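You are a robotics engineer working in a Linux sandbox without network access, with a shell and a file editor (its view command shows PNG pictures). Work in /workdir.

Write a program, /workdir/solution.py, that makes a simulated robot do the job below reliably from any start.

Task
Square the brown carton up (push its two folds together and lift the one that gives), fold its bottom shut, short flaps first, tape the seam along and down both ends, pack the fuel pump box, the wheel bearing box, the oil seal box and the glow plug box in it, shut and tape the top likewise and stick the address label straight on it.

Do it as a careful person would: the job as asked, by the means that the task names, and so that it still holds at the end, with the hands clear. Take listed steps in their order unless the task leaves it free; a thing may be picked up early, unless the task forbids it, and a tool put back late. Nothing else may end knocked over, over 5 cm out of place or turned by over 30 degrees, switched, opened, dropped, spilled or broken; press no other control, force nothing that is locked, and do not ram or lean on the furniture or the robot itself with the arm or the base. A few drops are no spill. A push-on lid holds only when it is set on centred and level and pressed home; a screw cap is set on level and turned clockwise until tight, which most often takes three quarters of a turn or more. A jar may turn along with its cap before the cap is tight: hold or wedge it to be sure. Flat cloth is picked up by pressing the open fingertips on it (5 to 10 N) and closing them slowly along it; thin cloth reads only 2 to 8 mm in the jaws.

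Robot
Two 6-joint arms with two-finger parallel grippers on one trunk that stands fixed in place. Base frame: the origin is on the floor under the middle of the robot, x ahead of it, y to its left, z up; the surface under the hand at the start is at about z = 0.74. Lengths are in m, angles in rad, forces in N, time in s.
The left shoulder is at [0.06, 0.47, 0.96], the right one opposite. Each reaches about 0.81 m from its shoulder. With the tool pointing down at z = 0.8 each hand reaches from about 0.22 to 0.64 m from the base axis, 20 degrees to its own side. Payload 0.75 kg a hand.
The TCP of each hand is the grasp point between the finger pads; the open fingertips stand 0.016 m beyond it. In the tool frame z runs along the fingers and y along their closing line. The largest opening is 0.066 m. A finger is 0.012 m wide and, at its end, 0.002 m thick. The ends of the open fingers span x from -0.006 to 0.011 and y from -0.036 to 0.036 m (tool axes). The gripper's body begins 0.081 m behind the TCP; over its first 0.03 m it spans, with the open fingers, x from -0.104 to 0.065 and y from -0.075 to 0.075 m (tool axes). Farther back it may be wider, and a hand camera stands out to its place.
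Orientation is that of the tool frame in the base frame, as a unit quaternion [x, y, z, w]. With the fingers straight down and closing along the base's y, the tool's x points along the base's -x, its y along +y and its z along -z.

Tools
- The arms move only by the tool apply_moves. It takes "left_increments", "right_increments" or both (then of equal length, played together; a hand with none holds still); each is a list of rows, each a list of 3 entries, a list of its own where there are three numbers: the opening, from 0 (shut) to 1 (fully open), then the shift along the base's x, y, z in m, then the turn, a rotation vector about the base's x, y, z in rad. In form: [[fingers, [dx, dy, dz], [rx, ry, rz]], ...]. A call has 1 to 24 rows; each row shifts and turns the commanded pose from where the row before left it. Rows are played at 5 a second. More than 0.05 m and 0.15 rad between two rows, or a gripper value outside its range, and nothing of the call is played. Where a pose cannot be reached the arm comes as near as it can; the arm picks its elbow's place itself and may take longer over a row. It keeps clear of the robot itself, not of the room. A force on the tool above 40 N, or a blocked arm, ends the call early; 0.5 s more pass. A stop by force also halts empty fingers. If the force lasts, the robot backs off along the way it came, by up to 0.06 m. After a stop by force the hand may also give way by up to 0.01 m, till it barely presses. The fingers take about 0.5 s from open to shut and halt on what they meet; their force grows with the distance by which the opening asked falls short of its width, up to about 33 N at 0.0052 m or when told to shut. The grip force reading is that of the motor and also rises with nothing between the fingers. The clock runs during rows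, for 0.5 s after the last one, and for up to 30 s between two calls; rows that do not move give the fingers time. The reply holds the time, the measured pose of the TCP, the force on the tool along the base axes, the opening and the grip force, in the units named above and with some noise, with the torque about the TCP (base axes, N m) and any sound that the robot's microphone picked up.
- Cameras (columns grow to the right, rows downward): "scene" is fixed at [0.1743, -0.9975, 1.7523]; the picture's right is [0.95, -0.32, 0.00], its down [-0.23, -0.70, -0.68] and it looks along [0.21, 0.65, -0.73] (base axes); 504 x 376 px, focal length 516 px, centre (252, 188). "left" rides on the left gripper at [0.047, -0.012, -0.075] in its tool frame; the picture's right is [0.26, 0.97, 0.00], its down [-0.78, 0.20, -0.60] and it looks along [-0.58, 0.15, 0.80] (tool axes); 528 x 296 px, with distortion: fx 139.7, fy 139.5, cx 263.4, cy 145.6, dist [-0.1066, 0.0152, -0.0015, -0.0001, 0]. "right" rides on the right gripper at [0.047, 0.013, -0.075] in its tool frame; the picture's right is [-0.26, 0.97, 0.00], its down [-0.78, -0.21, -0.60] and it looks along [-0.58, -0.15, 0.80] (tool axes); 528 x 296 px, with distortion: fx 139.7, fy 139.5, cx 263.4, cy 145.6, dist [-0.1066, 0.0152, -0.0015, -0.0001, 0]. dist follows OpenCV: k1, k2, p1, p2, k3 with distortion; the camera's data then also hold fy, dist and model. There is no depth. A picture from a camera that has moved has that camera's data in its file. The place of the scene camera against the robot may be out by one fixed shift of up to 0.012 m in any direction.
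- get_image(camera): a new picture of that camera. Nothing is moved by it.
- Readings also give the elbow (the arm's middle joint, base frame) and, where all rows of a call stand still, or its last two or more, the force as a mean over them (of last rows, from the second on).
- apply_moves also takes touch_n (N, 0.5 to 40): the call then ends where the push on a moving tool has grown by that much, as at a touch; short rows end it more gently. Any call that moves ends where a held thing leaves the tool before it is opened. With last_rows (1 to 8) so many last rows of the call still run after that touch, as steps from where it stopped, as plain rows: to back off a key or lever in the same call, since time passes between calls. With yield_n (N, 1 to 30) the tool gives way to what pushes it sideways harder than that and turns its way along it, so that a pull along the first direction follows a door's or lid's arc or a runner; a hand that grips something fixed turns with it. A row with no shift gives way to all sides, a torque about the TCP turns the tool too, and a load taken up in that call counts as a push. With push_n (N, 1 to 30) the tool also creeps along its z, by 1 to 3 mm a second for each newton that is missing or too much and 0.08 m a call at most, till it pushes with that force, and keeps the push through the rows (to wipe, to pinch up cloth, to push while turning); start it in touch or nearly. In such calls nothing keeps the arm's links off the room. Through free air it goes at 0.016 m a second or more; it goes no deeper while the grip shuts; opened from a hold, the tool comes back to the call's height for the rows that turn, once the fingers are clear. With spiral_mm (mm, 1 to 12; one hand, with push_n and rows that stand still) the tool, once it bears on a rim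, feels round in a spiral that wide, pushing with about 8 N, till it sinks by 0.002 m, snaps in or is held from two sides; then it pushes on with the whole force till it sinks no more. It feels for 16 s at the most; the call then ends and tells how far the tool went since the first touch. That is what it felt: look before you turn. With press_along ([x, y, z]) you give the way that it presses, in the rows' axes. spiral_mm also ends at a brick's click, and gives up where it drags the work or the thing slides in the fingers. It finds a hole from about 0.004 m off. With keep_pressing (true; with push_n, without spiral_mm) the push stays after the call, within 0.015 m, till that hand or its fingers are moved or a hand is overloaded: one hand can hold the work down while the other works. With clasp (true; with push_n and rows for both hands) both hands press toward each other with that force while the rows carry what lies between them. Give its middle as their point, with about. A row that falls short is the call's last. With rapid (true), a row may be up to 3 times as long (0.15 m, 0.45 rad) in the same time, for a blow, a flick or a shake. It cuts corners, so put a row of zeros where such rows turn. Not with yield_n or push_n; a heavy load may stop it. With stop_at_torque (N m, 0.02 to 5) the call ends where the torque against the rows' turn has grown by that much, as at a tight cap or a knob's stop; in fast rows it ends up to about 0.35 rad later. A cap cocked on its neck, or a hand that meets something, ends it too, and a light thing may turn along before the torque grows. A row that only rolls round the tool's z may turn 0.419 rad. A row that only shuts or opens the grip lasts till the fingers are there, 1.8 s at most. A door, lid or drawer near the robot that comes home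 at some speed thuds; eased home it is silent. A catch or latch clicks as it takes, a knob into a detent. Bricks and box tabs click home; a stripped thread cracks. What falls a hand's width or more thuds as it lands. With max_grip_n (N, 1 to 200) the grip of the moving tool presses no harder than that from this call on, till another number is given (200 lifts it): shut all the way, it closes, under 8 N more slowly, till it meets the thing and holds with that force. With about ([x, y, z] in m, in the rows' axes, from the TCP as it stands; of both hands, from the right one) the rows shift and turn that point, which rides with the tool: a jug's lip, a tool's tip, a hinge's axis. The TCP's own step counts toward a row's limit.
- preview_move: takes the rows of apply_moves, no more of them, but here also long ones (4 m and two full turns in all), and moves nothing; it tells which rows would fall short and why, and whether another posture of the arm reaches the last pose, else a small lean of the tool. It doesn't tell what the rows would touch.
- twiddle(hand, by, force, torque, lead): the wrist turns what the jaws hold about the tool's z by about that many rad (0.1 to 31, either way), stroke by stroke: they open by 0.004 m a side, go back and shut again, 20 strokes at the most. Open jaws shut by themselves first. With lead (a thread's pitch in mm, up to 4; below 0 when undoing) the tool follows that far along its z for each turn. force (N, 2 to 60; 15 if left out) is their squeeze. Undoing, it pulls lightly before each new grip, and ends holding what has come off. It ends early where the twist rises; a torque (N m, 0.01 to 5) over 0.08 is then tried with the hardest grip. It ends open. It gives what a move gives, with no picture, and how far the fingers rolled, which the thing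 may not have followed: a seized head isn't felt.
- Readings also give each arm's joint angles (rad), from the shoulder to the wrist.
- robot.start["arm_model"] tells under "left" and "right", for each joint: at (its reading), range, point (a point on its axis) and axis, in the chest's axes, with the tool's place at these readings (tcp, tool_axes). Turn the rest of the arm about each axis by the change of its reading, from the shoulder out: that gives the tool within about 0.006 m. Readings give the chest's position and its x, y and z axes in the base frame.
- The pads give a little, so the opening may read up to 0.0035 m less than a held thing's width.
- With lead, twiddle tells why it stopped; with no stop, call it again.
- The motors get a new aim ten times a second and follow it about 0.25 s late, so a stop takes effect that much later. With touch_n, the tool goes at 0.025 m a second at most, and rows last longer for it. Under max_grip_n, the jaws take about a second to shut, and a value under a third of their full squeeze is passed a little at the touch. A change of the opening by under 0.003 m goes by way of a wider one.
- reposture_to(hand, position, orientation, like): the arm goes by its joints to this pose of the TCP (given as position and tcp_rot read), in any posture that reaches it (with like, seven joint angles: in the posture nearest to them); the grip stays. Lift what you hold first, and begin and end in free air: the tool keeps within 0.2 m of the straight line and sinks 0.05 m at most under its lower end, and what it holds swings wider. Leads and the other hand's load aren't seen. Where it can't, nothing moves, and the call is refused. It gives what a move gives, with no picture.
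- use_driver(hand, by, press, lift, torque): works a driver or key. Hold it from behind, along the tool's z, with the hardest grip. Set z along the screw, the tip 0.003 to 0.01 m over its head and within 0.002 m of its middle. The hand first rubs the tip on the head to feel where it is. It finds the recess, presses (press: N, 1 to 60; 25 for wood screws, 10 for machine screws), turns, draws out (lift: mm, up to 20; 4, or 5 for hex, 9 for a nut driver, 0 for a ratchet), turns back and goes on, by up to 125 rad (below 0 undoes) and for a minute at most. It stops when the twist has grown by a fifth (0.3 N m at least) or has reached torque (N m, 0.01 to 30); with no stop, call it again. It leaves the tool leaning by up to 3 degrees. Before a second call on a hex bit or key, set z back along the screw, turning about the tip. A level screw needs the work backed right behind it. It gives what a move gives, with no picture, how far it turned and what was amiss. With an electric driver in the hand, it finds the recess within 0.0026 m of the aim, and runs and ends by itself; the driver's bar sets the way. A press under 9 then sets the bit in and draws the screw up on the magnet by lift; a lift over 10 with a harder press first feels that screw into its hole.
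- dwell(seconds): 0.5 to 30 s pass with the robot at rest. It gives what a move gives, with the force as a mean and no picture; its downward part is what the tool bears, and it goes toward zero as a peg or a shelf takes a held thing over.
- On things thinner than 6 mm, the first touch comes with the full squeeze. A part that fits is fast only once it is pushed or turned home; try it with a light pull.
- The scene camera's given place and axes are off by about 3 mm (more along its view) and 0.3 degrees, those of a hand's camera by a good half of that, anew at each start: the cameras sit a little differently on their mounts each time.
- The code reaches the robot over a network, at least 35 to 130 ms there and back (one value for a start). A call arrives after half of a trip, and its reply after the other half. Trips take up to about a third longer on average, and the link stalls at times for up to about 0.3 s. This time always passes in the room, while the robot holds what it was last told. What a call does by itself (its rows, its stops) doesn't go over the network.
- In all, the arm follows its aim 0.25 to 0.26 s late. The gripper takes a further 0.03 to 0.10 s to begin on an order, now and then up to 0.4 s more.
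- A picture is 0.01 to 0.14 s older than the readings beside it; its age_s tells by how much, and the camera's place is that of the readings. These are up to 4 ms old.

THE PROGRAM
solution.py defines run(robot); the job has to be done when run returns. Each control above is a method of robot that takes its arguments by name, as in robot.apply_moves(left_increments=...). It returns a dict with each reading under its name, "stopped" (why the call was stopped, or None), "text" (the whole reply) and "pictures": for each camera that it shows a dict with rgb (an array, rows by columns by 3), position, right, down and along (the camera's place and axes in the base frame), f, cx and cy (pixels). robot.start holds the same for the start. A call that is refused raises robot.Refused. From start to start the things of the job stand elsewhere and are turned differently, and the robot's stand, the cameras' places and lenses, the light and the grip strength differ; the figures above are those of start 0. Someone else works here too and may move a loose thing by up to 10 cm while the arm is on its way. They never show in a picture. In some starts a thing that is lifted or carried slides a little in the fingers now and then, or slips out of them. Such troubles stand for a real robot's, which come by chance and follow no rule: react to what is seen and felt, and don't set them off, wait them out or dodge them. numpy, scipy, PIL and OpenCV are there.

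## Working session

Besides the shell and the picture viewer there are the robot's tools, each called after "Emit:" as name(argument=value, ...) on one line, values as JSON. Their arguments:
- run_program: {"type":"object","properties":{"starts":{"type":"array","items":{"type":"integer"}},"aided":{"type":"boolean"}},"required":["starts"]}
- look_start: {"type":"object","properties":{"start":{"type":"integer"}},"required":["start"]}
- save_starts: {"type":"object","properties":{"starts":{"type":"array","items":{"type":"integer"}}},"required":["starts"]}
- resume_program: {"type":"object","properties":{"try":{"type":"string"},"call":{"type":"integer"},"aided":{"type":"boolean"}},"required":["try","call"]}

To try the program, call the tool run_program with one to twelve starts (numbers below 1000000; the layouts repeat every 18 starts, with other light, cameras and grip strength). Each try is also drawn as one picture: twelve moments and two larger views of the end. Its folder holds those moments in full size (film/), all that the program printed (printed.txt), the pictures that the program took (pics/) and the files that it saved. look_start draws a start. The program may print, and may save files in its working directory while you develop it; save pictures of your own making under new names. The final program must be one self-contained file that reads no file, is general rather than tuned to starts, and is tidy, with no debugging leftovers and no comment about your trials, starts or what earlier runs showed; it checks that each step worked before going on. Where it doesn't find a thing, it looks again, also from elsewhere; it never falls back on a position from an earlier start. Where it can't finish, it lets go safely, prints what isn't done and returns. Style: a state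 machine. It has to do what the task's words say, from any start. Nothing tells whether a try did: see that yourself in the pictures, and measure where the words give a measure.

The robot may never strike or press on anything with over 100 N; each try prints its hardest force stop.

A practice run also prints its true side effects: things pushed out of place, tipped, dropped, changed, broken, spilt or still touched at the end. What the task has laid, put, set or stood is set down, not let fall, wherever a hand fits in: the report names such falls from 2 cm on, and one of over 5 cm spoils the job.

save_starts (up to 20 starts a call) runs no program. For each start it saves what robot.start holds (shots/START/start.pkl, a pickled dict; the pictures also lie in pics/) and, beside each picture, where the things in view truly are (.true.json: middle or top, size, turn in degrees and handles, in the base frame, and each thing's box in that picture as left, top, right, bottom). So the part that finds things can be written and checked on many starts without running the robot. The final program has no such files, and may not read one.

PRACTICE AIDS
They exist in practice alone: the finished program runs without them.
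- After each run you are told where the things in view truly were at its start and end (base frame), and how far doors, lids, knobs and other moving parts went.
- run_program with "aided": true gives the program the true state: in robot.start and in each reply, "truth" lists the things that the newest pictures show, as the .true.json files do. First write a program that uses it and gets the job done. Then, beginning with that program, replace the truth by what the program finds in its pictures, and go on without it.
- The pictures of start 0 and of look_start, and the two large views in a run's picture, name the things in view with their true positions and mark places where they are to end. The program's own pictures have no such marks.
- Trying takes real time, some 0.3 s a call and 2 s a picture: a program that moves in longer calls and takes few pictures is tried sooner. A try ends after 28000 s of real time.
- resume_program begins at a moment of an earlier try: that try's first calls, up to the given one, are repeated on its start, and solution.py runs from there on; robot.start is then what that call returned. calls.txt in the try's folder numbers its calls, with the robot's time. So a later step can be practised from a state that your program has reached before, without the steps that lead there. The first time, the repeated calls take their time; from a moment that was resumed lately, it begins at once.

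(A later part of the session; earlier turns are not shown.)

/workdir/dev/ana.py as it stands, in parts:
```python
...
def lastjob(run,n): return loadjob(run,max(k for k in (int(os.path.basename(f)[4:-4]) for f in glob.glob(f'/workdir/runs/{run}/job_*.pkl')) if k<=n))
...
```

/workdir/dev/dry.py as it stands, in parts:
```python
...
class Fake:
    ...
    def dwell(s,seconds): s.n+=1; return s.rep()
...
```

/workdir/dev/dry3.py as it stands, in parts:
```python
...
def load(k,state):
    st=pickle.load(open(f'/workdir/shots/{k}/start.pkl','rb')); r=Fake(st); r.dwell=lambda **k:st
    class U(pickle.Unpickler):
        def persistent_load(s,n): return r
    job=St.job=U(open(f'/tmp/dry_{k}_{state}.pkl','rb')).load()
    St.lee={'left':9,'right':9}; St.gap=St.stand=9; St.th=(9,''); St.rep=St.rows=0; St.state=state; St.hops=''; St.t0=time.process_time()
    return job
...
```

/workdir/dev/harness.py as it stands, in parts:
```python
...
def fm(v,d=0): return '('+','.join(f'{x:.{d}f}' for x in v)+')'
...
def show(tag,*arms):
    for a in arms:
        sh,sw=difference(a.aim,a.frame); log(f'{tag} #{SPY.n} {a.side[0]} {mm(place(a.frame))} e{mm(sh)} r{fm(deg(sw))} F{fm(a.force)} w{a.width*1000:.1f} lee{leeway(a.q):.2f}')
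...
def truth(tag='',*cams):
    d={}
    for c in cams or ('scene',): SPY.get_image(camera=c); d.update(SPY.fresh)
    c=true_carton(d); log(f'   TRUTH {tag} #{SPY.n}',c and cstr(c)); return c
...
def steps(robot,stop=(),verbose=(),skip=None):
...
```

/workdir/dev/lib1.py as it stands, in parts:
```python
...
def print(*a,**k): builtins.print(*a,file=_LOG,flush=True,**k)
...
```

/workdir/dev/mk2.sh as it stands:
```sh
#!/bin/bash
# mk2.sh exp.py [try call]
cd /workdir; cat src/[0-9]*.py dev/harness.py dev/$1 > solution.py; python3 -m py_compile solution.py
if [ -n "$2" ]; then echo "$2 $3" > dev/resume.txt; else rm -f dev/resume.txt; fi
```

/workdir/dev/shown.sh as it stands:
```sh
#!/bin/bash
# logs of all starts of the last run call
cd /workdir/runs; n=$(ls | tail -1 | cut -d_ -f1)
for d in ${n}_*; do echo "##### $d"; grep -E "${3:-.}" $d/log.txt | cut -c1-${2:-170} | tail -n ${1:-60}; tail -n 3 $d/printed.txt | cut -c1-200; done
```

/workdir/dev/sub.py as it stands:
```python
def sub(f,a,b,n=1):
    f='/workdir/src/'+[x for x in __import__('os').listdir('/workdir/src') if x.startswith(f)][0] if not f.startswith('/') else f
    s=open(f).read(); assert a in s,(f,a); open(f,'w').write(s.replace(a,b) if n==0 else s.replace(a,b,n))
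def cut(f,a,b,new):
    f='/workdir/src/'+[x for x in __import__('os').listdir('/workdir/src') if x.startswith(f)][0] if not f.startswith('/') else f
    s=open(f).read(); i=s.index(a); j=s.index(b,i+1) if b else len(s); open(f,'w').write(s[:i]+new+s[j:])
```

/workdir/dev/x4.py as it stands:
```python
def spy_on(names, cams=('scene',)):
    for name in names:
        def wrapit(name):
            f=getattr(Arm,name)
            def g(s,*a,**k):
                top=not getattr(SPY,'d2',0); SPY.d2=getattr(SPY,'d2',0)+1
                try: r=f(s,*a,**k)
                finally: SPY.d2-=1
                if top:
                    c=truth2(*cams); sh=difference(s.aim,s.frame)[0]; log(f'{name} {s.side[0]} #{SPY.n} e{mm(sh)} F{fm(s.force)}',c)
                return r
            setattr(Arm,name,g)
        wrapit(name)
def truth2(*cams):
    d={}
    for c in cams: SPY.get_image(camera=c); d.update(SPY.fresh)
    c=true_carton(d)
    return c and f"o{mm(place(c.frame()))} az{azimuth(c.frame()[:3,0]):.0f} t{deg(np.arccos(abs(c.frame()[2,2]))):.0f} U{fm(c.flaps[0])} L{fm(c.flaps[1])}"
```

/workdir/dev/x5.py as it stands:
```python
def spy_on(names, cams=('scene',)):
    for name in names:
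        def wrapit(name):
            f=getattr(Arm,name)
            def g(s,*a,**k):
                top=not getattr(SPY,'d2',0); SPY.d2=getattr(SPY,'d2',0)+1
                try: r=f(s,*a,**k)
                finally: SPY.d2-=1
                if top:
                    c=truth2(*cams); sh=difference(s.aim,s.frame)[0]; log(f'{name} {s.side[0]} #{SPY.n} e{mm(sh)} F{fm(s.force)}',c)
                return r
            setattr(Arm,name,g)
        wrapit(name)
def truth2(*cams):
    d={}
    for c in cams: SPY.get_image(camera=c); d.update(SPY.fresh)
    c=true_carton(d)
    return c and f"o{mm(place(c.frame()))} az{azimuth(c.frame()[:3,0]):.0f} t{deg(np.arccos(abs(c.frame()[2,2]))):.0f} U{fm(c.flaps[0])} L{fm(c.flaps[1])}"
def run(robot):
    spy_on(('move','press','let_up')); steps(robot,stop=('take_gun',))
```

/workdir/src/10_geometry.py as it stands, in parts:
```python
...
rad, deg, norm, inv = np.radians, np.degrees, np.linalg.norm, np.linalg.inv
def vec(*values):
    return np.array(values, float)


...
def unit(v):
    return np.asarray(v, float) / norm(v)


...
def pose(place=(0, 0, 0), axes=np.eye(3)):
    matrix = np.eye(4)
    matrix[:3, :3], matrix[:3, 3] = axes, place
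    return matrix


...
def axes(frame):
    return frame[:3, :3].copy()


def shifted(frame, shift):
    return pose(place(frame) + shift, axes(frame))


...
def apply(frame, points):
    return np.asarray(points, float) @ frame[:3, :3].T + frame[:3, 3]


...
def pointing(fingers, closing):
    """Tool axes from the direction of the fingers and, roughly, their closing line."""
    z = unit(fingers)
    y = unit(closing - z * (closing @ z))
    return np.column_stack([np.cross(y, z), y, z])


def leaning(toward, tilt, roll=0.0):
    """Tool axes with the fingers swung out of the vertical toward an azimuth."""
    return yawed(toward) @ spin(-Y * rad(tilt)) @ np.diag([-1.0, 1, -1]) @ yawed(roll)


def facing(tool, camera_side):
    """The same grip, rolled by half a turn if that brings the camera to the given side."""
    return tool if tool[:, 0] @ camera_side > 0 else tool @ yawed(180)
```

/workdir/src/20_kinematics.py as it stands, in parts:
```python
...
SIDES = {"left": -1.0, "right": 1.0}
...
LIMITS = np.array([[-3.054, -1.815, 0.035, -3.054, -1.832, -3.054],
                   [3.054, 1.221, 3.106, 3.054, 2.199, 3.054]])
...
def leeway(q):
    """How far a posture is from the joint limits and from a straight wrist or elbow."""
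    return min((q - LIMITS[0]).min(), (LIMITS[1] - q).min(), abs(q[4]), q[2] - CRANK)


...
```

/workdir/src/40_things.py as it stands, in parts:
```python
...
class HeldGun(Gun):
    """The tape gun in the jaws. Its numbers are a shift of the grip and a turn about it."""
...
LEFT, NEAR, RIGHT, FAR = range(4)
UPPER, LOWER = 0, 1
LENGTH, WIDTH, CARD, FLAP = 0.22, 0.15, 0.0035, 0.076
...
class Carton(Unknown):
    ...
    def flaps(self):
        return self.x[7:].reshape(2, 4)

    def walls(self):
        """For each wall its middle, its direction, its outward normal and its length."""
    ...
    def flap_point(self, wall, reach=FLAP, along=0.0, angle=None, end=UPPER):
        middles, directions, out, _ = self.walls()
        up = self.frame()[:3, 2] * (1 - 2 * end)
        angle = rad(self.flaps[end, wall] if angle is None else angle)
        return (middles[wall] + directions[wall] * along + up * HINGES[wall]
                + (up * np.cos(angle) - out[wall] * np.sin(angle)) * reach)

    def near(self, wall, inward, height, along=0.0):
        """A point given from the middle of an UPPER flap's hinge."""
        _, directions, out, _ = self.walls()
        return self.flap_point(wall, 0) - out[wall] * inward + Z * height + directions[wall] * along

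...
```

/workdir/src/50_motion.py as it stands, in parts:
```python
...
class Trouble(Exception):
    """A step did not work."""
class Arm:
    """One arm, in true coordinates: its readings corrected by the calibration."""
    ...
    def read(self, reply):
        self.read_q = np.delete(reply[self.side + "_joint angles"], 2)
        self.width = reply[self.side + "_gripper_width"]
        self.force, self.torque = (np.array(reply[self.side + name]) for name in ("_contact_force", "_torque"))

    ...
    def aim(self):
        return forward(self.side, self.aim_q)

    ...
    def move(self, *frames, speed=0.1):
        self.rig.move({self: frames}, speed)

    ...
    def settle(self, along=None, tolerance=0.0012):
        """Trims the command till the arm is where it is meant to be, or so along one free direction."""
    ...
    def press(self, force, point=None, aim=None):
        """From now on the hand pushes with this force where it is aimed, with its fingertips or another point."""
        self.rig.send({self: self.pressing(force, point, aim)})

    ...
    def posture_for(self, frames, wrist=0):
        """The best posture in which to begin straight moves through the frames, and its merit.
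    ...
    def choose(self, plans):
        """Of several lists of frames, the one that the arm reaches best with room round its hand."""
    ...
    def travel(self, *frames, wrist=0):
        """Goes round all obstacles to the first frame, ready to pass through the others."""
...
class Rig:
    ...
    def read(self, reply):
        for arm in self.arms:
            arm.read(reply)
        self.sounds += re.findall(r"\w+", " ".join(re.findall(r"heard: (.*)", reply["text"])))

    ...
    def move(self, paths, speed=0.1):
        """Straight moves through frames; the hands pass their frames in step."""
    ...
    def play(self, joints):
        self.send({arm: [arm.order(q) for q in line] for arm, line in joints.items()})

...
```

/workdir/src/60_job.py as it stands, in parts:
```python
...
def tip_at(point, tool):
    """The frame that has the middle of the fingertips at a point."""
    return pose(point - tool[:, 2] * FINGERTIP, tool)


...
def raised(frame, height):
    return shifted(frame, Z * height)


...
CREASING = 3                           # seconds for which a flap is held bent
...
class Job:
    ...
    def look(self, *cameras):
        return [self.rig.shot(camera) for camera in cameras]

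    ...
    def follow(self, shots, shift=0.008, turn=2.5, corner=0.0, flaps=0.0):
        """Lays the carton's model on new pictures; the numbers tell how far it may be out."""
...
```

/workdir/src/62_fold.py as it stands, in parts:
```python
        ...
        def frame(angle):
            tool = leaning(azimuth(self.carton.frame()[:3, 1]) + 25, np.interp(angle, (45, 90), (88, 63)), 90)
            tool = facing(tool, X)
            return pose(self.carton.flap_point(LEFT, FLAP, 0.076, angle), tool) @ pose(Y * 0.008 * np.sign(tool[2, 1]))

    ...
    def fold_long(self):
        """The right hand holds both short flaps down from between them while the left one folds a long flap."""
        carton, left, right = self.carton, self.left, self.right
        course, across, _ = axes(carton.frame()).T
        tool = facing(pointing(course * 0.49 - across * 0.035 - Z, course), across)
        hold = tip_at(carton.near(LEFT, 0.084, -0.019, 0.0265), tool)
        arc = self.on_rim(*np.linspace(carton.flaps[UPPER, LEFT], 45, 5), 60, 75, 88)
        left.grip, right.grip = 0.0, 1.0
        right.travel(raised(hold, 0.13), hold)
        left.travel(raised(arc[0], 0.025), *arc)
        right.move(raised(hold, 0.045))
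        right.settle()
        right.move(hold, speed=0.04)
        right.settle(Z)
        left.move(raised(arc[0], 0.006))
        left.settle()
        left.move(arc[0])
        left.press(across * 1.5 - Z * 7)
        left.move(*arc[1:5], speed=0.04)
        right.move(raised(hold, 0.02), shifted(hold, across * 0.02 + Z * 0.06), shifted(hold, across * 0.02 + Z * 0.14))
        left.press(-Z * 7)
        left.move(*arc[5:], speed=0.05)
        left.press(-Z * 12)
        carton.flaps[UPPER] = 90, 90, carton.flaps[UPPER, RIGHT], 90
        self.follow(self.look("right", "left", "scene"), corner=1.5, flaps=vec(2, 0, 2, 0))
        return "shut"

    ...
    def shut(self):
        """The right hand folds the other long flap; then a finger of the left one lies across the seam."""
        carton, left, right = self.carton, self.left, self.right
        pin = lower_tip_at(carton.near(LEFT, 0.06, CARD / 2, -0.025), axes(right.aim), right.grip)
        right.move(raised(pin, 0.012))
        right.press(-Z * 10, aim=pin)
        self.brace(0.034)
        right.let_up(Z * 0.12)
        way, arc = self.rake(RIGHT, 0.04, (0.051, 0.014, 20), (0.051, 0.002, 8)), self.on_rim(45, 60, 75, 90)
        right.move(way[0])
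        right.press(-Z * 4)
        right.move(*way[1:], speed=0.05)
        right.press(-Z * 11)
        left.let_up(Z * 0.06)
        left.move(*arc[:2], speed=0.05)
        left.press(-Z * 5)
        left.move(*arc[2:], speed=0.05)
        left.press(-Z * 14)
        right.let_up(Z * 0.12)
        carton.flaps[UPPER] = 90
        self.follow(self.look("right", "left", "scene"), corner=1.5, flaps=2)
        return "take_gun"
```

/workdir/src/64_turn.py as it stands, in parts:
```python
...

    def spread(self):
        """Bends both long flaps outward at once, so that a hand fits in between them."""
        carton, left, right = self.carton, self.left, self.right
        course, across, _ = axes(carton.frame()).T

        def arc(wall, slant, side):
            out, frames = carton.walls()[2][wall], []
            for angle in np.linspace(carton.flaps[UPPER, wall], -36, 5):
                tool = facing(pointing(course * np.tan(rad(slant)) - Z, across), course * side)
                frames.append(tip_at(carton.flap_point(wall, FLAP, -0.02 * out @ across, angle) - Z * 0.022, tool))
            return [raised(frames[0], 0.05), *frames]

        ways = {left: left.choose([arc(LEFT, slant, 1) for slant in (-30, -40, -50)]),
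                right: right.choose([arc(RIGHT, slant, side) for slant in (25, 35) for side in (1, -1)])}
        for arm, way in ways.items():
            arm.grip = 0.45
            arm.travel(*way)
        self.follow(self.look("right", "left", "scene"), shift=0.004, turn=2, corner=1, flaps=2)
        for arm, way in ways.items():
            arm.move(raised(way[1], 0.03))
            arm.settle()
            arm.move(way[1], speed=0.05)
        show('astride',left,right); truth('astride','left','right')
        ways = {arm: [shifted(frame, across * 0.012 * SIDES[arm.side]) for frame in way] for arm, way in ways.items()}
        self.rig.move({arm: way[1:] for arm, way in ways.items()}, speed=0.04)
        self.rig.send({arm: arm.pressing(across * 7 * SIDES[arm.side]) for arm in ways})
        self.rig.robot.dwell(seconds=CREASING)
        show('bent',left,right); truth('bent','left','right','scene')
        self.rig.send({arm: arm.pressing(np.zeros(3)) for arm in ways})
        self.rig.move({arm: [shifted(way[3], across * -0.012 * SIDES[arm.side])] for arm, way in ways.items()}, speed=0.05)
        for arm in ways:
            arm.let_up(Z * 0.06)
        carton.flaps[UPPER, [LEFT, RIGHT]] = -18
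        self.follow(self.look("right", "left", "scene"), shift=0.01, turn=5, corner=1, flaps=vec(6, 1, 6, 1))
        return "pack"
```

Emit:
resume_program(try="085_start3", call=173, aided=true)

```text
start 3: the program ran to its end; ended at 286 s after 57 calls; force stops 0; side effects: sp carton back bottom is still touched; sp carton front bottom is still touched; picture: runs/088_start3/film.png
truly, at the start (base frame, m): fuel pump box middle [0.51, 0.195, 0.76], turned -82.0 degrees; brown carton inside top [0.458, -0.129, 0.818], turned -119.0 degrees; wheel bearing box middle [0.407, 0.069, 0.752], turned -130.0 degrees; oil seal box middle [0.516, 0.065, 0.756], turned -12.0 degrees; glow plug box middle [0.351, 0.204, 0.754], turned 145.0 degrees; address label middle [0.633, 0.177, 0.815], turned -110.0 degrees; brown carton back bottom flap middle [0.347, -0.24, 0.751], turned to 0.0 degrees (shut 90.0, open 0.0); brown carton front bottom flap middle [0.419, -0.108, 0.742], turned to 0.0 degrees (shut 90.0, open 0.0); brown carton left bottom flap middle [0.439, -0.079, 0.748], turned to 0.0 degrees (shut 90.0, open 0.0); brown carton back wall middle [0.425, -0.282, 0.751], turned to 178.0 degrees (shut 90.0, open 0.0); brown carton left wall middle [0.514, -0.12, 0.748], turned to 2.0 degrees (shut 90.0, open 0.0); brown carton right wall middle [0.408, -0.313, 0.744], turned to 2.0 degrees (shut 90.0, open 0.0); brown carton back top flap middle [0.503, -0.325, 0.751], turned to 0.0 degrees (shut 90.0, open 0.0); brown carton front top flap middle [0.575, -0.193, 0.742], turned to 0.0 degrees (shut 90.0, open 0.0); brown carton left top flap middle [0.588, -0.161, 0.748], turned to 0.0 degrees (shut 90.0, open 0.0); label feeder middle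 [0.658, 0.169, 0.777], turned -110.0 degrees
truly, at the end (base frame, m): brown carton middle [0.439, -0.13, 0.866], turned 153.0 degrees; fuel pump box middle [0.51, 0.195, 0.76], turned -82.0 degrees; brown carton inside top [0.403, -0.198, 0.911], turned 153.0 degrees; wheel bearing box middle [0.407, 0.069, 0.752], turned -130.0 degrees; oil seal box middle [0.516, 0.065, 0.756], turned -12.0 degrees; glow plug box middle [0.351, 0.204, 0.754], turned 145.0 degrees; address label middle [0.633, 0.177, 0.815], turned -110.0 degrees; brown carton right bottom flap middle [0.334, -0.164, 0.913], turned to 90.0 degrees (shut 90.0, open 0.0); brown carton back bottom flap middle [0.38, -0.229, 0.917], turned to 90.3 degrees (shut 90.0, open 0.0); brown carton front bottom flap middle [0.421, -0.164, 0.917], turned to 89.5 degrees (shut 90.0, open 0.0); brown carton back wall middle [0.362, -0.263, 0.866], turned to 92.6 degrees (shut 90.0, open 0.0); brown carton left bottom flap middle [0.467, -0.229, 0.913], turned to 90.0 degrees (shut 90.0, open 0.0); brown carton back top flap middle [0.364, -0.26, 0.778], turned to 4.7 degrees (shut 90.0, open 0.0); brown carton front top flap middle [0.439, -0.129, 0.778], turned to -1.5 degrees (shut 90.0, open 0.0); brown carton left wall middle [0.5, -0.248, 0.866], turned to 87.4 degrees (shut 90.0, open 0.0); brown carton left top flap middle [0.5, -0.249, 0.781], turned to -1.0 degrees (shut 90.0, open 0.0)
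truly, parts that move: brown carton back bottom flap turns from 90 (shut) to 0 (open) degrees: 0 at the start, -11.7 to 90.3 on the way, 90.3 at the end; brown carton front bottom flap turns from 90 (shut) to 0 (open) degrees: 0 at the start, 0 to 90.4 on the way, 89.5 at the end; brown carton left bottom flap turns from 90 (shut) to 0 (open) degrees: 0 at the start, 0 to 90.1 on the way, 90 at the end; brown carton back wall turns from 90 (shut) to 0 (open) degrees: 178 at the start, 92.6 to 178 on the way, 92.6 at the end; brown carton left wall turns from 90 (shut) to 0 (open) degrees: 2 at the start, 2 to 87.4 on the way, 87.4 at the end; brown carton right wall turns from 90 (shut) to 0 (open) degrees: 2 at the start, 2 to 87.4 on the way, 87.4 at the end; brown carton back top flap turns from 90 (shut) to 0 (open) degrees: 0 at the start, 0 to 4.7 on the way, 4.7 at the end; brown carton front top flap turns from 90 (shut) to 0 (open) degrees: 0 at the start, -2.4 to 0 on the way, -1.5 at the end
```

```bash
cd /workdir; dev/shown.sh 30 150
```

```text
##### 088_start3
move r #175 e(2,1,-3) F(-3,-2,-1) o(401,-194,866) az153 t0 U(90,90,-11,90) L(-2,0,4,0)
press r #177 e(3,-1,-0) F(0,-1,19) o(401,-193,866) az153 t0 U(90,90,-11,90) L(-2,0,3,0)
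let_up l #180 e(-4,-2,-3) F(0,0,-1) o(402,-193,866) az152 t0 U(90,90,-11,90) L(-2,0,3,0)
move l #182 e(-1,-1,-4) F(3,-3,-1) o(402,-193,866) az152 t0 U(90,90,-11,90) L(-2,0,3,0)
move l #184 e(-1,-1,-1) F(2,-1,-1) o(402,-193,866) az152 t0 U(90,90,-11,90) L(-2,0,3,0)
move l #186 e(-1,-1,2) F(0,-0,1) o(402,-193,866) az152 t0 U(90,90,-11,90) L(-2,0,3,0)
move l #188 e(-1,-1,3) F(0,-0,2) o(402,-193,866) az152 t0 U(90,90,-11,90) L(-2,0,3,0)
move l #190 e(-1,-1,4) F(0,-1,1) o(402,-193,866) az152 t0 U(90,90,-11,90) L(-2,0,3,0)
move l #192 e(-0,-2,5) F(-0,0,2) o(402,-193,866) az152 t0 U(90,90,-11,90) L(-2,0,3,0)
move l #194 e(-1,-2,7) F(-0,-0,4) o(402,-193,866) az152 t0 U(90,90,-11,90) L(-2,0,3,0)
press l #196 e(-0,-2,6) F(2,-1,18) o(402,-193,866) az153 t0 U(90,90,-11,90) L(-2,0,3,0)
let_up r #199 e(2,-0,-2) F(-4,-2,-2) o(402,-193,866) az152 t0 U(90,90,-11,90) L(-2,0,3,0)
move r #202 e(0,1,-1) F(1,1,1) o(402,-193,866) az152 t0 U(90,90,-11,90) L(-2,0,3,0)
move r #207 e(-1,-1,2) F(1,-1,5) o(402,-193,866) az153 t0 U(90,90,-11,90) L(-2,0,3,0)
press r #209 e(-1,-2,2) F(-2,-1,9) o(402,-193,866) az153 t0 U(90,90,-12,90) L(-2,0,3,0)
move r #211 e(1,-1,8) F(4,2,6) o(402,-192,866) az153 t0 U(90,90,82,90) L(-1,0,3,-1)
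press r #213 e(-1,-2,5) F(1,0,4) o(402,-192,866) az153 t0 U(90,90,85,90) L(-1,0,3,-1)
let_up l #216 e(-1,0,-2) F(-0,-0,-2) o(402,-193,866) az153 t0 U(53,90,85,89) L(-1,0,3,-1)
move l #218 e(-0,-1,5) F(-2,3,1) o(402,-193,866) az153 t0 U(59,90,85,89) L(-1,0,3,-1)
press l #220 e(-2,-3,-2) F(0,-0,2) o(401,-193,866) az153 t0 U(65,90,85,89) L(-1,0,3,-1)
move l #222 e(-0,-2,6) F(-2,5,7) o(401,-195,866) az153 t0 U(88,90,89,90) L(-1,0,4,-1)
press l #224 e(-2,-3,4) F(-1,3,16) o(401,-196,866) az153 t0 U(89,90,90,90) L(-1,0,5,-1)
let_up r #227 e(1,-2,1) F(-4,-3,-2) o(401,-196,866) az153 t0 U(90,90,90,90) L(-2,0,5,-1)
  follow #230 o(401,-197,866) az153 w(0.00,0.00,1.00) th87 U(90,90,90,90) L(-2,0,5,-1) | q0.45 e(2,-3,0) r(0,-0,0) th-0 U(-1,-3,-2,-2)
=== take_gun at call 230 t=285 cpu=4
```

```bash
cd /workdir; cat > /tmp/e.py <<'E'
exec(open('/workdir/dev/sub.py').read())
sub('62','right.press(-Z * 11)','right.press(-Z * 13)')
E
python3 /tmp/e.py; cat dev/x4.py > dev/x5.py; cat >> dev/x5.py <<'E'
_mv=Arm.move
def _mv2(s,*f,**k):
    if s.side=='left':
        for x in f: _mv3(s,x,**k)
    else: _mv3(s,*f,**k)
def run(robot):
    global _mv3
    spy_on(('move','press'),('scene','left')); _mv3=Arm.move; Arm.move=_mv2; steps(robot,stop=('shut',))
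E
dev/mk2.sh x5.py 085_start2 671
```

```text
(no output)
```

Emit:
resume_program(try="085_start2", call=671, aided=true)

```text
start 2: the program ran to its end; ended at 933 s after 51 calls; force stops 1, the hardest at 42 N; side effects: none; picture: runs/089_start2/film.png
truly, at the start (base frame, m): fuel pump box middle [0.52, 0.108, 0.76], turned 25.0 degrees; brown carton inside top [0.426, -0.188, 0.818], turned -94.0 degrees; wheel bearing box middle [0.366, 0.074, 0.752], turned -168.0 degrees; oil seal box middle [0.514, -0.001, 0.756], turned -82.0 degrees; glow plug box middle [0.387, 0.147, 0.754], turned -177.0 degrees; address label middle [0.636, 0.106, 0.815], turned -72.0 degrees; brown carton left bottom flap middle [0.388, -0.15, 0.748], turned to 0.0 degrees (shut 90.0, open 0.0); brown carton front bottom flap middle [0.382, -0.185, 0.742], turned to 0.0 degrees (shut 90.0, open 0.0); brown carton left wall middle [0.473, -0.156, 0.748], turned to 2.0 degrees (shut 90.0, open 0.0); brown carton back bottom flap middle [0.372, -0.335, 0.751], turned to 0.0 degrees (shut 90.0, open 0.0); brown carton right bottom flap middle [0.373, -0.37, 0.744], turned to -0.0 degrees (shut 90.0, open 0.0); brown carton back wall middle [0.461, -0.341, 0.751], turned to 178.0 degrees (shut 90.0, open 0.0); brown carton left top flap middle [0.558, -0.162, 0.748], turned to 0.0 degrees (shut 90.0, open 0.0); brown carton front top flap middle [0.559, -0.197, 0.742], turned to 0.0 degrees (shut 90.0, open 0.0); brown carton right wall middle [0.458, -0.376, 0.744], turned to 2.0 degrees (shut 90.0, open 0.0); brown carton back top flap middle [0.549, -0.347, 0.751], turned to 0.0 degrees (shut 90.0, open 0.0)
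truly, at the end (base frame, m): brown carton middle [0.437, -0.192, 0.792], turned -16.0 degrees; fuel pump box middle [0.366, -0.254, 0.771], turned 165.0 degrees; brown carton inside top [0.416, -0.267, 0.751], turned -16.0 degrees; wheel bearing box middle [0.367, -0.243, 0.802], turned -15.0 degrees; oil seal box middle [0.468, -0.281, 0.767], turned -107.0 degrees; glow plug box middle [0.467, -0.277, 0.796], turned 165.0 degrees; address label middle [0.636, 0.106, 0.815], turned -72.0 degrees; brown carton left top flap middle [0.345, -0.241, 0.862], turned to 59.9 degrees (shut 90.0, open 0.0); brown carton front top flap middle [0.44, -0.181, 0.88], turned to -10.7 degrees (shut 90.0, open 0.0); brown carton back top flap middle [0.402, -0.34, 0.888], turned to -5.4 degrees (shut 90.0, open 0.0); brown carton left wall middle [0.312, -0.236, 0.796], turned to 87.5 degrees (shut 90.0, open 0.0); brown carton right top flap middle [0.494, -0.286, 0.858], turned to 66.6 degrees (shut 90.0, open 0.0); brown carton front bottom flap middle [0.426, -0.231, 0.742], turned to 87.3 degrees (shut 90.0, open 0.0); brown carton back wall middle [0.401, -0.341, 0.8], turned to 92.5 degrees (shut 90.0, open 0.0); brown carton back bottom flap middle [0.411, -0.307, 0.745], turned to 87.2 degrees (shut 90.0, open 0.0); brown carton right wall middle [0.527, -0.297, 0.796], turned to 87.5 degrees (shut 90.0, open 0.0)
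truly, parts that move: brown carton left bottom flap turns from 90 (shut) to 0 (open) degrees: 0 at the start, 0 to 113.9 on the way, 89.6 at the end; brown carton front bottom flap turns from 90 (shut) to 0 (open) degrees: 0 at the start, -5.8 to 90.3 on the way, 87.3 at the end; brown carton left wall turns from 90 (shut) to 0 (open) degrees: 2 at the start, 2 to 135 on the way, 87.5 at the end; brown carton back bottom flap turns from 90 (shut) to 0 (open) degrees: 0 at the start, -22.8 to 87.3 on the way, 87.2 at the end; brown carton right bottom flap turns from 90 (shut) to 0 (open) degrees: -0 at the start, -0.1 to 113.6 on the way, 89.6 at the end; brown carton back wall turns from 90 (shut) to 0 (open) degrees: 178 at the start, 45 to 178 on the way, 92.5 at the end; brown carton left top flap turns from 90 (shut) to 0 (open) degrees: 0 at the start, -0.8 to 111 on the way, 59.9 at the end; brown carton front top flap turns from 90 (shut) to 0 (open) degrees: 0 at the start, -46.7 to 3.1 on the way, -10.7 at the end
```

```bash
cd /workdir; dev/shown.sh 30 150
```

```text
##### 089_start2
move r #678 e(2,1,-2) F(0,1,2) o(392,-219,796) az-30 t3 U(87,0,87,90) L(-20,67,-5,65)
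move r #683 e(-4,1,4) F(-4,-1,7) o(394,-219,796) az-29 t3 U(87,0,87,90) L(-20,88,-5,95)
move l #687 e(-2,-2,2) F(-2,4,1) o(394,-219,796) az-29 t3 U(87,0,87,90) L(-20,92,-5,101)
move l #691 e(0,-0,1) F(-1,1,1) o(394,-219,796) az-29 t3 U(87,0,87,90) L(-20,92,-5,101)
press l #694 e(2,0,1) F(-3,8,11) o(395,-219,796) az-29 t3 U(87,0,87,90) L(-21,92,-5,102)
move l #697 e(7,4,1) F(-4,12,12) o(396,-221,796) az-29 t3 U(87,0,87,90) L(-10,93,-5,103)
move l #700 e(20,11,2) F(-3,15,13) o(403,-232,796) az-27 t3 U(87,0,87,90) L(-10,90,-5,105)
move l #703 e(28,13,10) F(-3,18,15) o(412,-244,796) az-21 t3 U(87,0,87,90) L(-12,78,-5,109)
move l #706 e(37,17,22) F(-5,28,19) o(418,-252,796) az-19 t3 U(87,0,87,90) L(-11,72,-5,111)
move r #709 e(-1,-0,3) F(0,0,-2) o(419,-253,796) az-18 t3 U(87,0,87,90) L(-7,67,-5,60)
press l #712 e(34,10,24) F(3,5,18) o(419,-253,796) az-18 t3 U(87,0,87,90) L(-7,67,-5,60)
move l #715 e(36,8,40) F(0,12,24) o(419,-255,796) az-18 t3 U(87,0,87,90) L(1,67,-5,60)
move l #718 e(38,4,56) F(-2,15,33) o(419,-263,796) az-17 t3 U(87,0,87,90) L(1,67,-5,60)
      NOTE #719 stops so far: 1, the hardest at 42 N
      NOTE #719 stopped in row 3 (left hand): the force on the tool passed its limit at 42 N (the readings are from after the stop); the commanded pos
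TROUBLE fold_long a move was cut short: stopped in row 3 (left hand): the force on the tool passed its limit at 42 N (the readings are from after the 
 #719 l (355,-179,931) e(0,0,0) r(0,0,0) F(-0,-0,-0) w0.0 lee0.34
 #719 r (353,-229,982) e(0,0,4) r(0,-1,-0) F(-0,-0,0) w65.8 lee0.67
   TRUTH trouble #722 o(419,-267,796) az-16 w(-0.01,-0.05,-1.00) th88 U(87,0,87,90) L(-11,67,-5,60)
sounds {'snap', 'rip'}
```

```bash
cd /workdir; cat > /tmp/e.py <<'E'
exec(open('/workdir/dev/sub.py').read())
sub('62','''        tool = facing(pointing(course * 0.49 - across * 0.035 - Z, course), across)
        hold = tip_at(carton.near(LEFT, 0.084, -0.019, 0.0265), tool)
''','''        aside = np.interp(carton.flaps[UPPER, RIGHT], (-25, -5), (0.2, 0.1))
        tool = facing(pointing(course * 0.49 - across * aside - Z, course), across)
        hold = tip_at(carton.near(LEFT, 0.081, -0.019, 0.0265), tool)
''')
cut('64','''    def spread(self):''',None,'''    def spread(self):
        """Pinches both long flaps and bends them outward at once, so that a hand fits in between them."""
        carton, left, right = self.carton, self.left, self.right
        course, across, _ = axes(carton.frame()).T
        bends = {left: (LEFT, -38), right: (RIGHT, -48)}

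        def arc(arm, slant, side):
            (wall, bend), frames = bends[arm], []
            for angle in np.linspace(carton.flaps[UPPER, wall], bend, 7):
                rim, hinge = (carton.flap_point(wall, reach, 0.02 * SIDES[arm.side] ** 2 * -SIDES[arm.side] * -SIDES[arm.side] * 1, angle) for reach in (FLAP, 0))
                down = unit(hinge - rim)
                tool = facing(pointing(course * np.tan(rad(slant)) + down, np.cross(down, course)), course * side)
                frames.append(tip_at(rim + down * 0.028, tool))
            return [raised(frames[0], 0.055), *frames]

        options = {left: [(slant, 1) for slant in (-30, -40, -50)], right: list(product((25, 35), (1, -1)))}
        ways = {arm: arm.choose([arc(arm, *how) for how in options[arm]]) for arm in bends}
        for arm, way in ways.items():
            arm.grip = 0.45
            arm.travel(*way)
        before = carton.frame()
        self.follow(self.look("right", "left", "scene"), shift=0.004, turn=2, corner=1, flaps=2)
        ways = {arm: [carton.frame() @ inv(before) @ frame for frame in way] for arm, way in ways.items()}
        for arm, way in ways.items():
            arm.move(raised(way[1], 0.036))
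            arm.settle()
            arm.move(way[1], speed=0.05)
            arm.grip = 0.0
        self.rig.play({arm: [arm.aim_q] * 4 for arm in ways})
        show('astride',left,right); truth('astride','left','right')
        if not all(0.0008 < arm.width < 0.0048 for arm in ways):
            raise Trouble("a hand missed its flap")
        self.rig.move({arm: way[2:] for arm, way in ways.items()}, speed=0.05)
        self.rig.robot.dwell(seconds=CREASING)
        show('bent',left,right); truth('bent','left','right','scene')
        self.rig.move({arm: way[-2:3:-1] for arm, way in ways.items()}, speed=0.05)
        left.grip = right.grip = 0.3
        self.rig.play({arm: [arm.aim_q] * 2 for arm in ways})
        self.rig.move({arm: [shifted(arm.aim, arm.aim[:3, 2] * -0.06)] for arm in ways})
        for wall, bend in bends.values():
            carton.flaps[UPPER, wall] = bend / 2
        self.follow(self.look("right", "left", "scene"), corner=1, flaps=vec(5, 1, 5, 1))
        return "pack"
''')
sub('64','''0.02 * SIDES[arm.side] ** 2 * -SIDES[arm.side] * -SIDES[arm.side] * 1''','0.02')
E
python3 /tmp/e.py; cat > /tmp/a.py <<'E'
exec(open('/workdir/dev/ana.py').read())
j=lastjob('085_start10',371); c=j.carton
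for w in (LEFT,RIGHT): print(c.walls()[2][w]@c.frame()[:3,1], c.walls()[1][w]@c.frame()[:3,0])
E
python3 /tmp/a.py; cat > dev/x5.py <<'E'
def run(robot): steps(robot,stop=('pack',))
E
dev/mk2.sh x5.py 085_start10 371
```

```text
-1.0 1.0
1.0 -1.0
```

Emit:
resume_program(try="085_start10", call=371, aided=true)

```text
start 10: the program ran to its end; ended at 488 s after 3 calls; force stops 0; side effects: none; picture: runs/090_start10/film.png
truly, at the start (base frame, m): fuel pump box middle [0.47, 0.12, 0.76], turned 12.0 degrees; brown carton inside top [0.49, -0.197, 0.818], turned -83.0 degrees; wheel bearing box middle [0.358, -0.015, 0.752], turned -20.0 degrees; oil seal box middle [0.456, 0.023, 0.756], turned 52.0 degrees; glow plug box middle [0.332, 0.099, 0.754], turned 115.0 degrees; address label middle [0.583, 0.069, 0.815], turned -75.0 degrees; brown carton left bottom flap middle [0.446, -0.167, 0.748], turned to 0.0 degrees (shut 90.0, open 0.0); brown carton front bottom flap middle [0.446, -0.202, 0.742], turned to 0.0 degrees (shut 90.0, open 0.0); brown carton left wall middle [0.53, -0.157, 0.748], turned to 2.0 degrees (shut 90.0, open 0.0); brown carton back bottom flap middle [0.465, -0.351, 0.751], turned to 0.0 degrees (shut 90.0, open 0.0); brown carton back wall middle [0.553, -0.34, 0.751], turned to 178.0 degrees (shut 90.0, open 0.0); brown carton left top flap middle [0.614, -0.146, 0.748], turned to 0.0 degrees (shut 90.0, open 0.0); brown carton front top flap middle [0.623, -0.18, 0.742], turned to 0.0 degrees (shut 90.0, open 0.0); brown carton back top flap middle [0.641, -0.329, 0.751], turned to 0.0 degrees (shut 90.0, open 0.0); label feeder middle [0.608, 0.076, 0.777], turned -75.0 degrees
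truly, at the end (base frame, m): brown carton middle [0.425, -0.155, 0.795], turned -30.0 degrees; fuel pump box middle [0.47, 0.12, 0.76], turned 12.0 degrees; wheel bearing box middle [0.358, -0.015, 0.752], turned -20.0 degrees; oil seal box middle [0.456, 0.023, 0.756], turned 52.0 degrees; glow plug box middle [0.332, 0.099, 0.754], turned 115.0 degrees; address label middle [0.583, 0.069, 0.815], turned -75.0 degrees; brown carton front top flap middle [0.424, -0.156, 0.884], turned to -0.2 degrees (shut 90.0, open 0.0); brown carton back top flap middle [0.353, -0.292, 0.881], turned to 0.8 degrees (shut 90.0, open 0.0); brown carton back wall middle [0.354, -0.291, 0.792], turned to 92.6 degrees (shut 90.0, open 0.0); brown carton left top flap middle [0.291, -0.168, 0.879], turned to -0.8 degrees (shut 90.0, open 0.0); brown carton right top flap middle [0.485, -0.28, 0.879], turned to 0.8 degrees (shut 90.0, open 0.0); brown carton front bottom flap middle [0.406, -0.187, 0.743], turned to 89.0 degrees (shut 90.0, open 0.0); brown carton back bottom flap middle [0.373, -0.257, 0.742], turned to 89.3 degrees (shut 90.0, open 0.0); brown carton left wall middle [0.292, -0.167, 0.794], turned to 87.4 degrees (shut 90.0, open 0.0); brown carton left bottom flap middle [0.327, -0.184, 0.747], turned to 89.7 degrees (shut 90.0, open 0.0); brown carton right wall middle [0.486, -0.279, 0.794], turned to 87.4 degrees (shut 90.0, open 0.0)
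truly, parts that move: brown carton left bottom flap turns from 90 (shut) to 0 (open) degrees: 0 at the start, 0 to 117.7 on the way, 89.7 at the end; brown carton front bottom flap turns from 90 (shut) to 0 (open) degrees: 0 at the start, -5.7 to 90.3 on the way, 89 at the end; brown carton left wall turns from 90 (shut) to 0 (open) degrees: 2 at the start, 2 to 135 on the way, 87.4 at the end; brown carton back bottom flap turns from 90 (shut) to 0 (open) degrees: 0 at the start, -31.6 to 89.6 on the way, 89.3 at the end; brown carton back wall turns from 90 (shut) to 0 (open) degrees: 178 at the start, 45 to 178 on the way, 92.6 at the end; brown carton left top flap turns from 90 (shut) to 0 (open) degrees: 0 at the start, -1.2 to 0 on the way, -0.8 at the end; brown carton front top flap turns from 90 (shut) to 0 (open) degrees: 0 at the start, -3.3 to 2.7 on the way, -0.2 at the end; brown carton back top flap turns from 90 (shut) to 0 (open) degrees: 0 at the start, -1.5 to 4.6 on the way, 0.8 at the end
```

```bash
cd /workdir; dev/shown.sh 30 150
```

```text
##### 090_start10
TROUBLE spread the left arm does not reach [ 0.4  -0.14  0.96]
 #371 l (442,-95,894) e(-3,-1,-4) r(0,-0,-1) F(3,-3,-3) w0.0 lee0.36
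 #371 r (320,-340,895) e(-3,0,1) r(-0,0,-1) F(2,0,-2) w65.8 lee0.42
   TRUTH trouble #374 o(389,-223,794) az-30 w(0.01,0.02,-1.00) th87 U(89,0,89,90) L(-0,1,1,-1)
sounds {'snap', 'rip'}
```

```bash
cd /workdir; cat > /tmp/a.py <<'E'
exec(open('/workdir/dev/ana.py').read())
j=lastjob('085_start10',371); carton=j.carton; course,across,_=axes(carton.frame()).T
def arc(wall,bend,slant,side,along):
    frames=[]
    for angle in np.linspace(0,bend,7):
        rim,hinge=(carton.flap_point(wall,reach,along,angle) for reach in (FLAP,0)); down=unit(hinge-rim)
        tool=facing(pointing(course*np.tan(rad(slant))+down,np.cross(down,course)),course*side)
        frames.append(tip_at(rim+down*0.028,tool))
    return [raised(frames[0],0.055),*frames]
for along in (0.02,0.05,0.08):
  for slant in (-30,-40,-50,-60):
    for side in (1,-1):
        fr=arc(LEFT,-38,slant,side,along); print(along,slant,side,['%.2f'%j.left.posture_for([f])[1] for f in fr[::2]],'%.2f'%j.left.posture_for(fr)[1],end=' | ')
    print()
for slant in (15,25,35):
    print([ '%.2f'%j.right.posture_for(arc(RIGHT,-48,slant,side,0.02))[1] for side in (1,-1)])
print(fm(j.left.posture_for(arc(LEFT,-38,-40,1,0.02)[:1])[0],2))
E
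python3 /tmp/a.py
```

```text
0.02 -30 1 ['-1.00', '-1.00', '1.25', '1.26'] -1.00 | 0.02 -30 -1 ['-1.00', '-1.00', '1.27', '1.27'] -1.00 | 
0.02 -40 1 ['-1.00', '1.23', '1.25', '1.25'] -1.00 | 0.02 -40 -1 ['-1.00', '1.25', '1.27', '1.27'] -1.00 | 
0.02 -50 1 ['1.24', '1.24', '1.24', '1.07'] 0.02 | 0.02 -50 -1 ['1.26', '1.27', '1.27', '1.10'] 0.02 | 
0.02 -60 1 ['1.23', '1.23', '1.23', '1.20'] 1.20 | 0.02 -60 -1 ['1.26', '1.26', '1.25', '1.22'] 1.24 | 
0.05 -30 1 ['-1.00', '1.24', '1.25', '1.26'] -1.00 | 0.05 -30 -1 ['-1.00', '1.26', '1.27', '1.24'] -1.00 | 
0.05 -40 1 ['1.24', '1.24', '1.25', '1.20'] 1.12 | 0.05 -40 -1 ['1.26', '1.27', '1.27', '1.22'] -0.03 | 
0.05 -50 1 ['1.24', '1.24', '1.23', '1.05'] 1.01 | 0.05 -50 -1 ['1.27', '1.27', '1.26', '1.08'] 1.05 | 
0.05 -60 1 ['1.23', '1.23', '1.22', '1.21'] 1.22 | 0.05 -60 -1 ['1.26', '1.26', '1.25', '1.23'] 1.26 | 
0.08 -30 1 ['1.24', '1.24', '1.25', '1.26'] 1.24 | 0.08 -30 -1 ['1.26', '1.27', '1.27', '1.23'] -0.05 | 
0.08 -40 1 ['1.24', '1.24', '1.24', '1.13'] 1.06 | 0.08 -40 -1 ['1.26', '1.27', '1.27', '1.15'] -0.26 | 
0.08 -50 1 ['1.24', '1.23', '1.22', '1.07'] 1.06 | 0.08 -50 -1 ['1.27', '1.26', '1.26', '1.09'] 1.11 | 
0.08 -60 1 ['1.23', '1.22', '1.22', '1.20'] 1.22 | 0.08 -60 -1 ['1.26', '1.25', '1.24', '1.23'] 1.26 | 
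['1.24', '0.95']
['1.24', '1.06']
['1.24', '0.99']Traceback (most recent call last):
  File "/tmp/a.py", line 17, in <module>
    print(fm(j.left.posture_for(arc(LEFT,-38,-40,1,0.02)[:1])[0],2))
          ~~^^^^^^^^^^^^^^^^^^^^^^^^^^^^^^^^^^^^^^^^^^^^^^^^^^^^^^^
  File "<string>", line 2030, in fm
TypeError: 'NoneType' object is not iterable
```

```bash
cd /workdir; cat > /tmp/e.py <<'E'
exec(open('/workdir/dev/sub.py').read())
sub('64','def arc(arm, slant, side):','def arc(arm, along, slant, side):')
sub('64','carton.flap_point(wall, reach, 0.02, angle)','carton.flap_point(wall, reach, along, angle)')
sub('64','return [raised(frames[0], 0.055), *frames]','return [frames[0] @ pose(Z * -0.065), *frames]')
sub('64','options = {left: [(slant, 1) for slant in (-30, -40, -50)], right: list(product((25, 35), (1, -1)))}',
 'options = {left: product((0.045, 0.065), (-25, -32, -40, -50), [1]), right: product([0.01], (15, 25), (1, -1))}')
sub('64','arm.move(raised(way[1], 0.036))','arm.move(way[1] @ pose(Z * -0.045))')
E
python3 /tmp/e.py; dev/mk2.sh x5.py 085_start10 371
```

```text
(no output)
```

Emit:
resume_program(try="085_start10", call=371, aided=true)

```text
start 10: the program ran to its end; ended at 527 s after 30 calls; force stops 0; side effects: none; picture: runs/091_start10/film.png
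truly, at the start (base frame, m): fuel pump box middle [0.47, 0.12, 0.76], turned 12.0 degrees; brown carton inside top [0.49, -0.197, 0.818], turned -83.0 degrees; wheel bearing box middle [0.358, -0.015, 0.752], turned -20.0 degrees; oil seal box middle [0.456, 0.023, 0.756], turned 52.0 degrees; glow plug box middle [0.332, 0.099, 0.754], turned 115.0 degrees; address label middle [0.583, 0.069, 0.815], turned -75.0 degrees; brown carton left bottom flap middle [0.446, -0.167, 0.748], turned to 0.0 degrees (shut 90.0, open 0.0); brown carton front bottom flap middle [0.446, -0.202, 0.742], turned to 0.0 degrees (shut 90.0, open 0.0); brown carton left wall middle [0.53, -0.157, 0.748], turned to 2.0 degrees (shut 90.0, open 0.0); brown carton back bottom flap middle [0.465, -0.351, 0.751], turned to 0.0 degrees (shut 90.0, open 0.0); brown carton back wall middle [0.553, -0.34, 0.751], turned to 178.0 degrees (shut 90.0, open 0.0); brown carton left top flap middle [0.614, -0.146, 0.748], turned to 0.0 degrees (shut 90.0, open 0.0); brown carton front top flap middle [0.623, -0.18, 0.742], turned to 0.0 degrees (shut 90.0, open 0.0); brown carton back top flap middle [0.641, -0.329, 0.751], turned to 0.0 degrees (shut 90.0, open 0.0); label feeder middle [0.608, 0.076, 0.777], turned -75.0 degrees
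truly, at the end (base frame, m): brown carton middle [0.425, -0.156, 0.795], turned -30.0 degrees; fuel pump box middle [0.47, 0.12, 0.76], turned 12.0 degrees; brown carton inside top [0.386, -0.221, 0.749], turned -30.0 degrees; wheel bearing box middle [0.358, -0.015, 0.752], turned -20.0 degrees; oil seal box middle [0.456, 0.023, 0.756], turned 52.0 degrees; glow plug box middle [0.332, 0.099, 0.754], turned 115.0 degrees; address label middle [0.583, 0.069, 0.815], turned -75.0 degrees; brown carton back top flap middle [0.344, -0.305, 0.878], turned to -23.3 degrees (shut 90.0, open 0.0); brown carton front top flap middle [0.43, -0.147, 0.882], turned to -18.0 degrees (shut 90.0, open 0.0); brown carton left top flap middle [0.291, -0.168, 0.879], turned to -0.8 degrees (shut 90.0, open 0.0); brown carton right top flap middle [0.484, -0.281, 0.879], turned to 0.8 degrees (shut 90.0, open 0.0); brown carton back wall middle [0.353, -0.291, 0.792], turned to 92.6 degrees (shut 90.0, open 0.0); brown carton left wall middle [0.292, -0.167, 0.794], turned to 87.4 degrees (shut 90.0, open 0.0); brown carton right wall middle [0.485, -0.28, 0.794], turned to 87.4 degrees (shut 90.0, open 0.0); brown carton back bottom flap middle [0.372, -0.258, 0.742], turned to 89.2 degrees (shut 90.0, open 0.0); brown carton left bottom flap middle [0.326, -0.184, 0.747], turned to 89.7 degrees (shut 90.0, open 0.0)
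truly, parts that move: brown carton left bottom flap turns from 90 (shut) to 0 (open) degrees: 0 at the start, 0 to 89.7 on the way, 89.7 at the end; brown carton front bottom flap turns from 90 (shut) to 0 (open) degrees: 0 at the start, 0 to 89.1 on the way, 89.1 at the end; brown carton left wall turns from 90 (shut) to 0 (open) degrees: 2 at the start, 2 to 87.4 on the way, 87.4 at the end; brown carton back bottom flap turns from 90 (shut) to 0 (open) degrees: 0 at the start, 0 to 89.3 on the way, 89.2 at the end; brown carton back wall turns from 90 (shut) to 0 (open) degrees: 178 at the start, 92.6 to 178 on the way, 92.6 at the end; brown carton left top flap turns from 90 (shut) to 0 (open) degrees: 0 at the start, -0.8 to 0 on the way, -0.8 at the end; brown carton front top flap turns from 90 (shut) to 0 (open) degrees: 0 at the start, -36.3 to 0.7 on the way, -18 at the end; brown carton back top flap turns from 90 (shut) to 0 (open) degrees: 0 at the start, -45 to 0.8 on the way, -23.3 at the end
```

```bash
cd /workdir; dev/shown.sh 30 150
```

```text
##### 091_start10
  follow #380 o(389,-223,794) az150 w(-0.01,-0.02,1.00) th93 U(-0,-1,1,1) L(0,90,89,0) | q0.50 e(2,1,-2) r(-1,1,0) th+0 U(-0,-1,-3,4)
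astride #388 l (362,-118,906) e(0,-0,1) r(-0,0,-0) F(-3,6,1) w2.4 lee0.29
astride #388 r (371,-301,905) e(1,-0,0) r(0,-0,-0) F(1,-1,4) w2.4 lee0.85
   TRUTH astride #390 o(390,-223,794) az-30 w(0.01,0.02,-1.00) th87 U(0,0,89,90) L(1,1,0,-1)
bent #392 l (383,-86,895) e(1,-2,4) r(-0,-0,-0) F(2,-2,2) w2.6 lee0.39
bent #392 r (348,-339,886) e(0,-0,2) r(-0,-0,-1) F(0,-1,5) w2.6 lee0.79
   TRUTH bent #395 o(390,-223,794) az-31 w(0.01,0.01,-1.00) th87 U(89,0,89,90) L(-36,1,-45,-1)
  follow #401 o(389,-224,794) az150 w(-0.01,-0.01,1.00) th93 U(-18,-1,-23,1) L(89,90,89,0) | q0.56 e(1,-1,-2) r(-1,0,1) th-1 U(1,-1,-1,4)
=== pack at call 401 t=526 cpu=2
sounds {'rip', 'snap'}
```

```bash
cd /workdir; cat > /tmp/a.py <<'E'
exec(open('/workdir/dev/ana.py').read())
j=lastjob('085_start8',200); r=j.right
for n in (202,203):
    c,pic,tr,rd=pickle.load(open(f'/workdir/runs/085_start8/p{n:04d}.pkl','rb'))
print(rd['right_joint angles'],fm(deg(r.offsets.x),1)); q=np.delete(rd['right_joint angles'],2); print(leeway(q),leeway(q+r.offsets.x),fm(q-LIMITS[0],2),fm(LIMITS[1]-q,2))
gun=j.gun; print(gun.x)
point = apply(gun.frame(), HeldGun.GRIP)
for turn in (0,5,-5,10,-10):
    print(turn,[('%.2f'%r.posture_for([raised(g,0.12),g],1)[1]) for g in [pose(point, leaning(gun.x[2] + turn, slant, 180)) for slant in (42,36,30,24)]])
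E
python3 /tmp/a.py; tail -n 8 runs/085_start8/log.txt | cut -c1-200
```

```text
[-0.086, 0.347, 0.0, 2.126, 1.115, 0.143, 1.763] (-1.1,-0.2,0.1,3.4,-0.6,1.6)
0.143 0.13318324149839977 (2.97,2.16,2.09,4.17,1.98,4.82) (3.14,0.87,0.98,1.94,2.06,1.29)
[ 0.56334854 -0.47234002  5.95806801]
0 ['1.09', '1.07', '1.07', '1.16']
5 ['1.17', '1.14', '1.12', '1.22']
-5 ['1.02', '1.00', '1.02', '1.00']
10 ['1.25', '1.20', '1.18', '1.26']
-10 ['-1.00', '-1.00', '-1.00', '-1.00']
=== take_gun at call 193 t=277 cpu=25
  again #197 tape gun moved 3 q0.60 at(566,-471)6 err(1,2,0)
  again #199 tape gun moved 0 q0.60 at(566,-471)6 err(1,2,0)
      NOTE #200 right hand out of reach, approached as far as the arm can: row 3 (row 3: the arm can't take that pose from this posture; short by 0.004 m and 0.017 rad)
TROUBLE take_gun a move was cut short: out of reach
 #200 l (326,-167,926) e(7,-0,1) r(-0,0,1) F(-0,2,16) w0.0 lee0.43
 #200 r (519,-494,826) e(0,0,0) r(0,0,0) F(-0,-0,-0) w49.6 lee0.13
   TRUTH trouble #203 o(391,-189,866) az158 w(-0.00,-0.00,1.00) th87 U(89,90,90,90) L(-4,0,4,-1)
```

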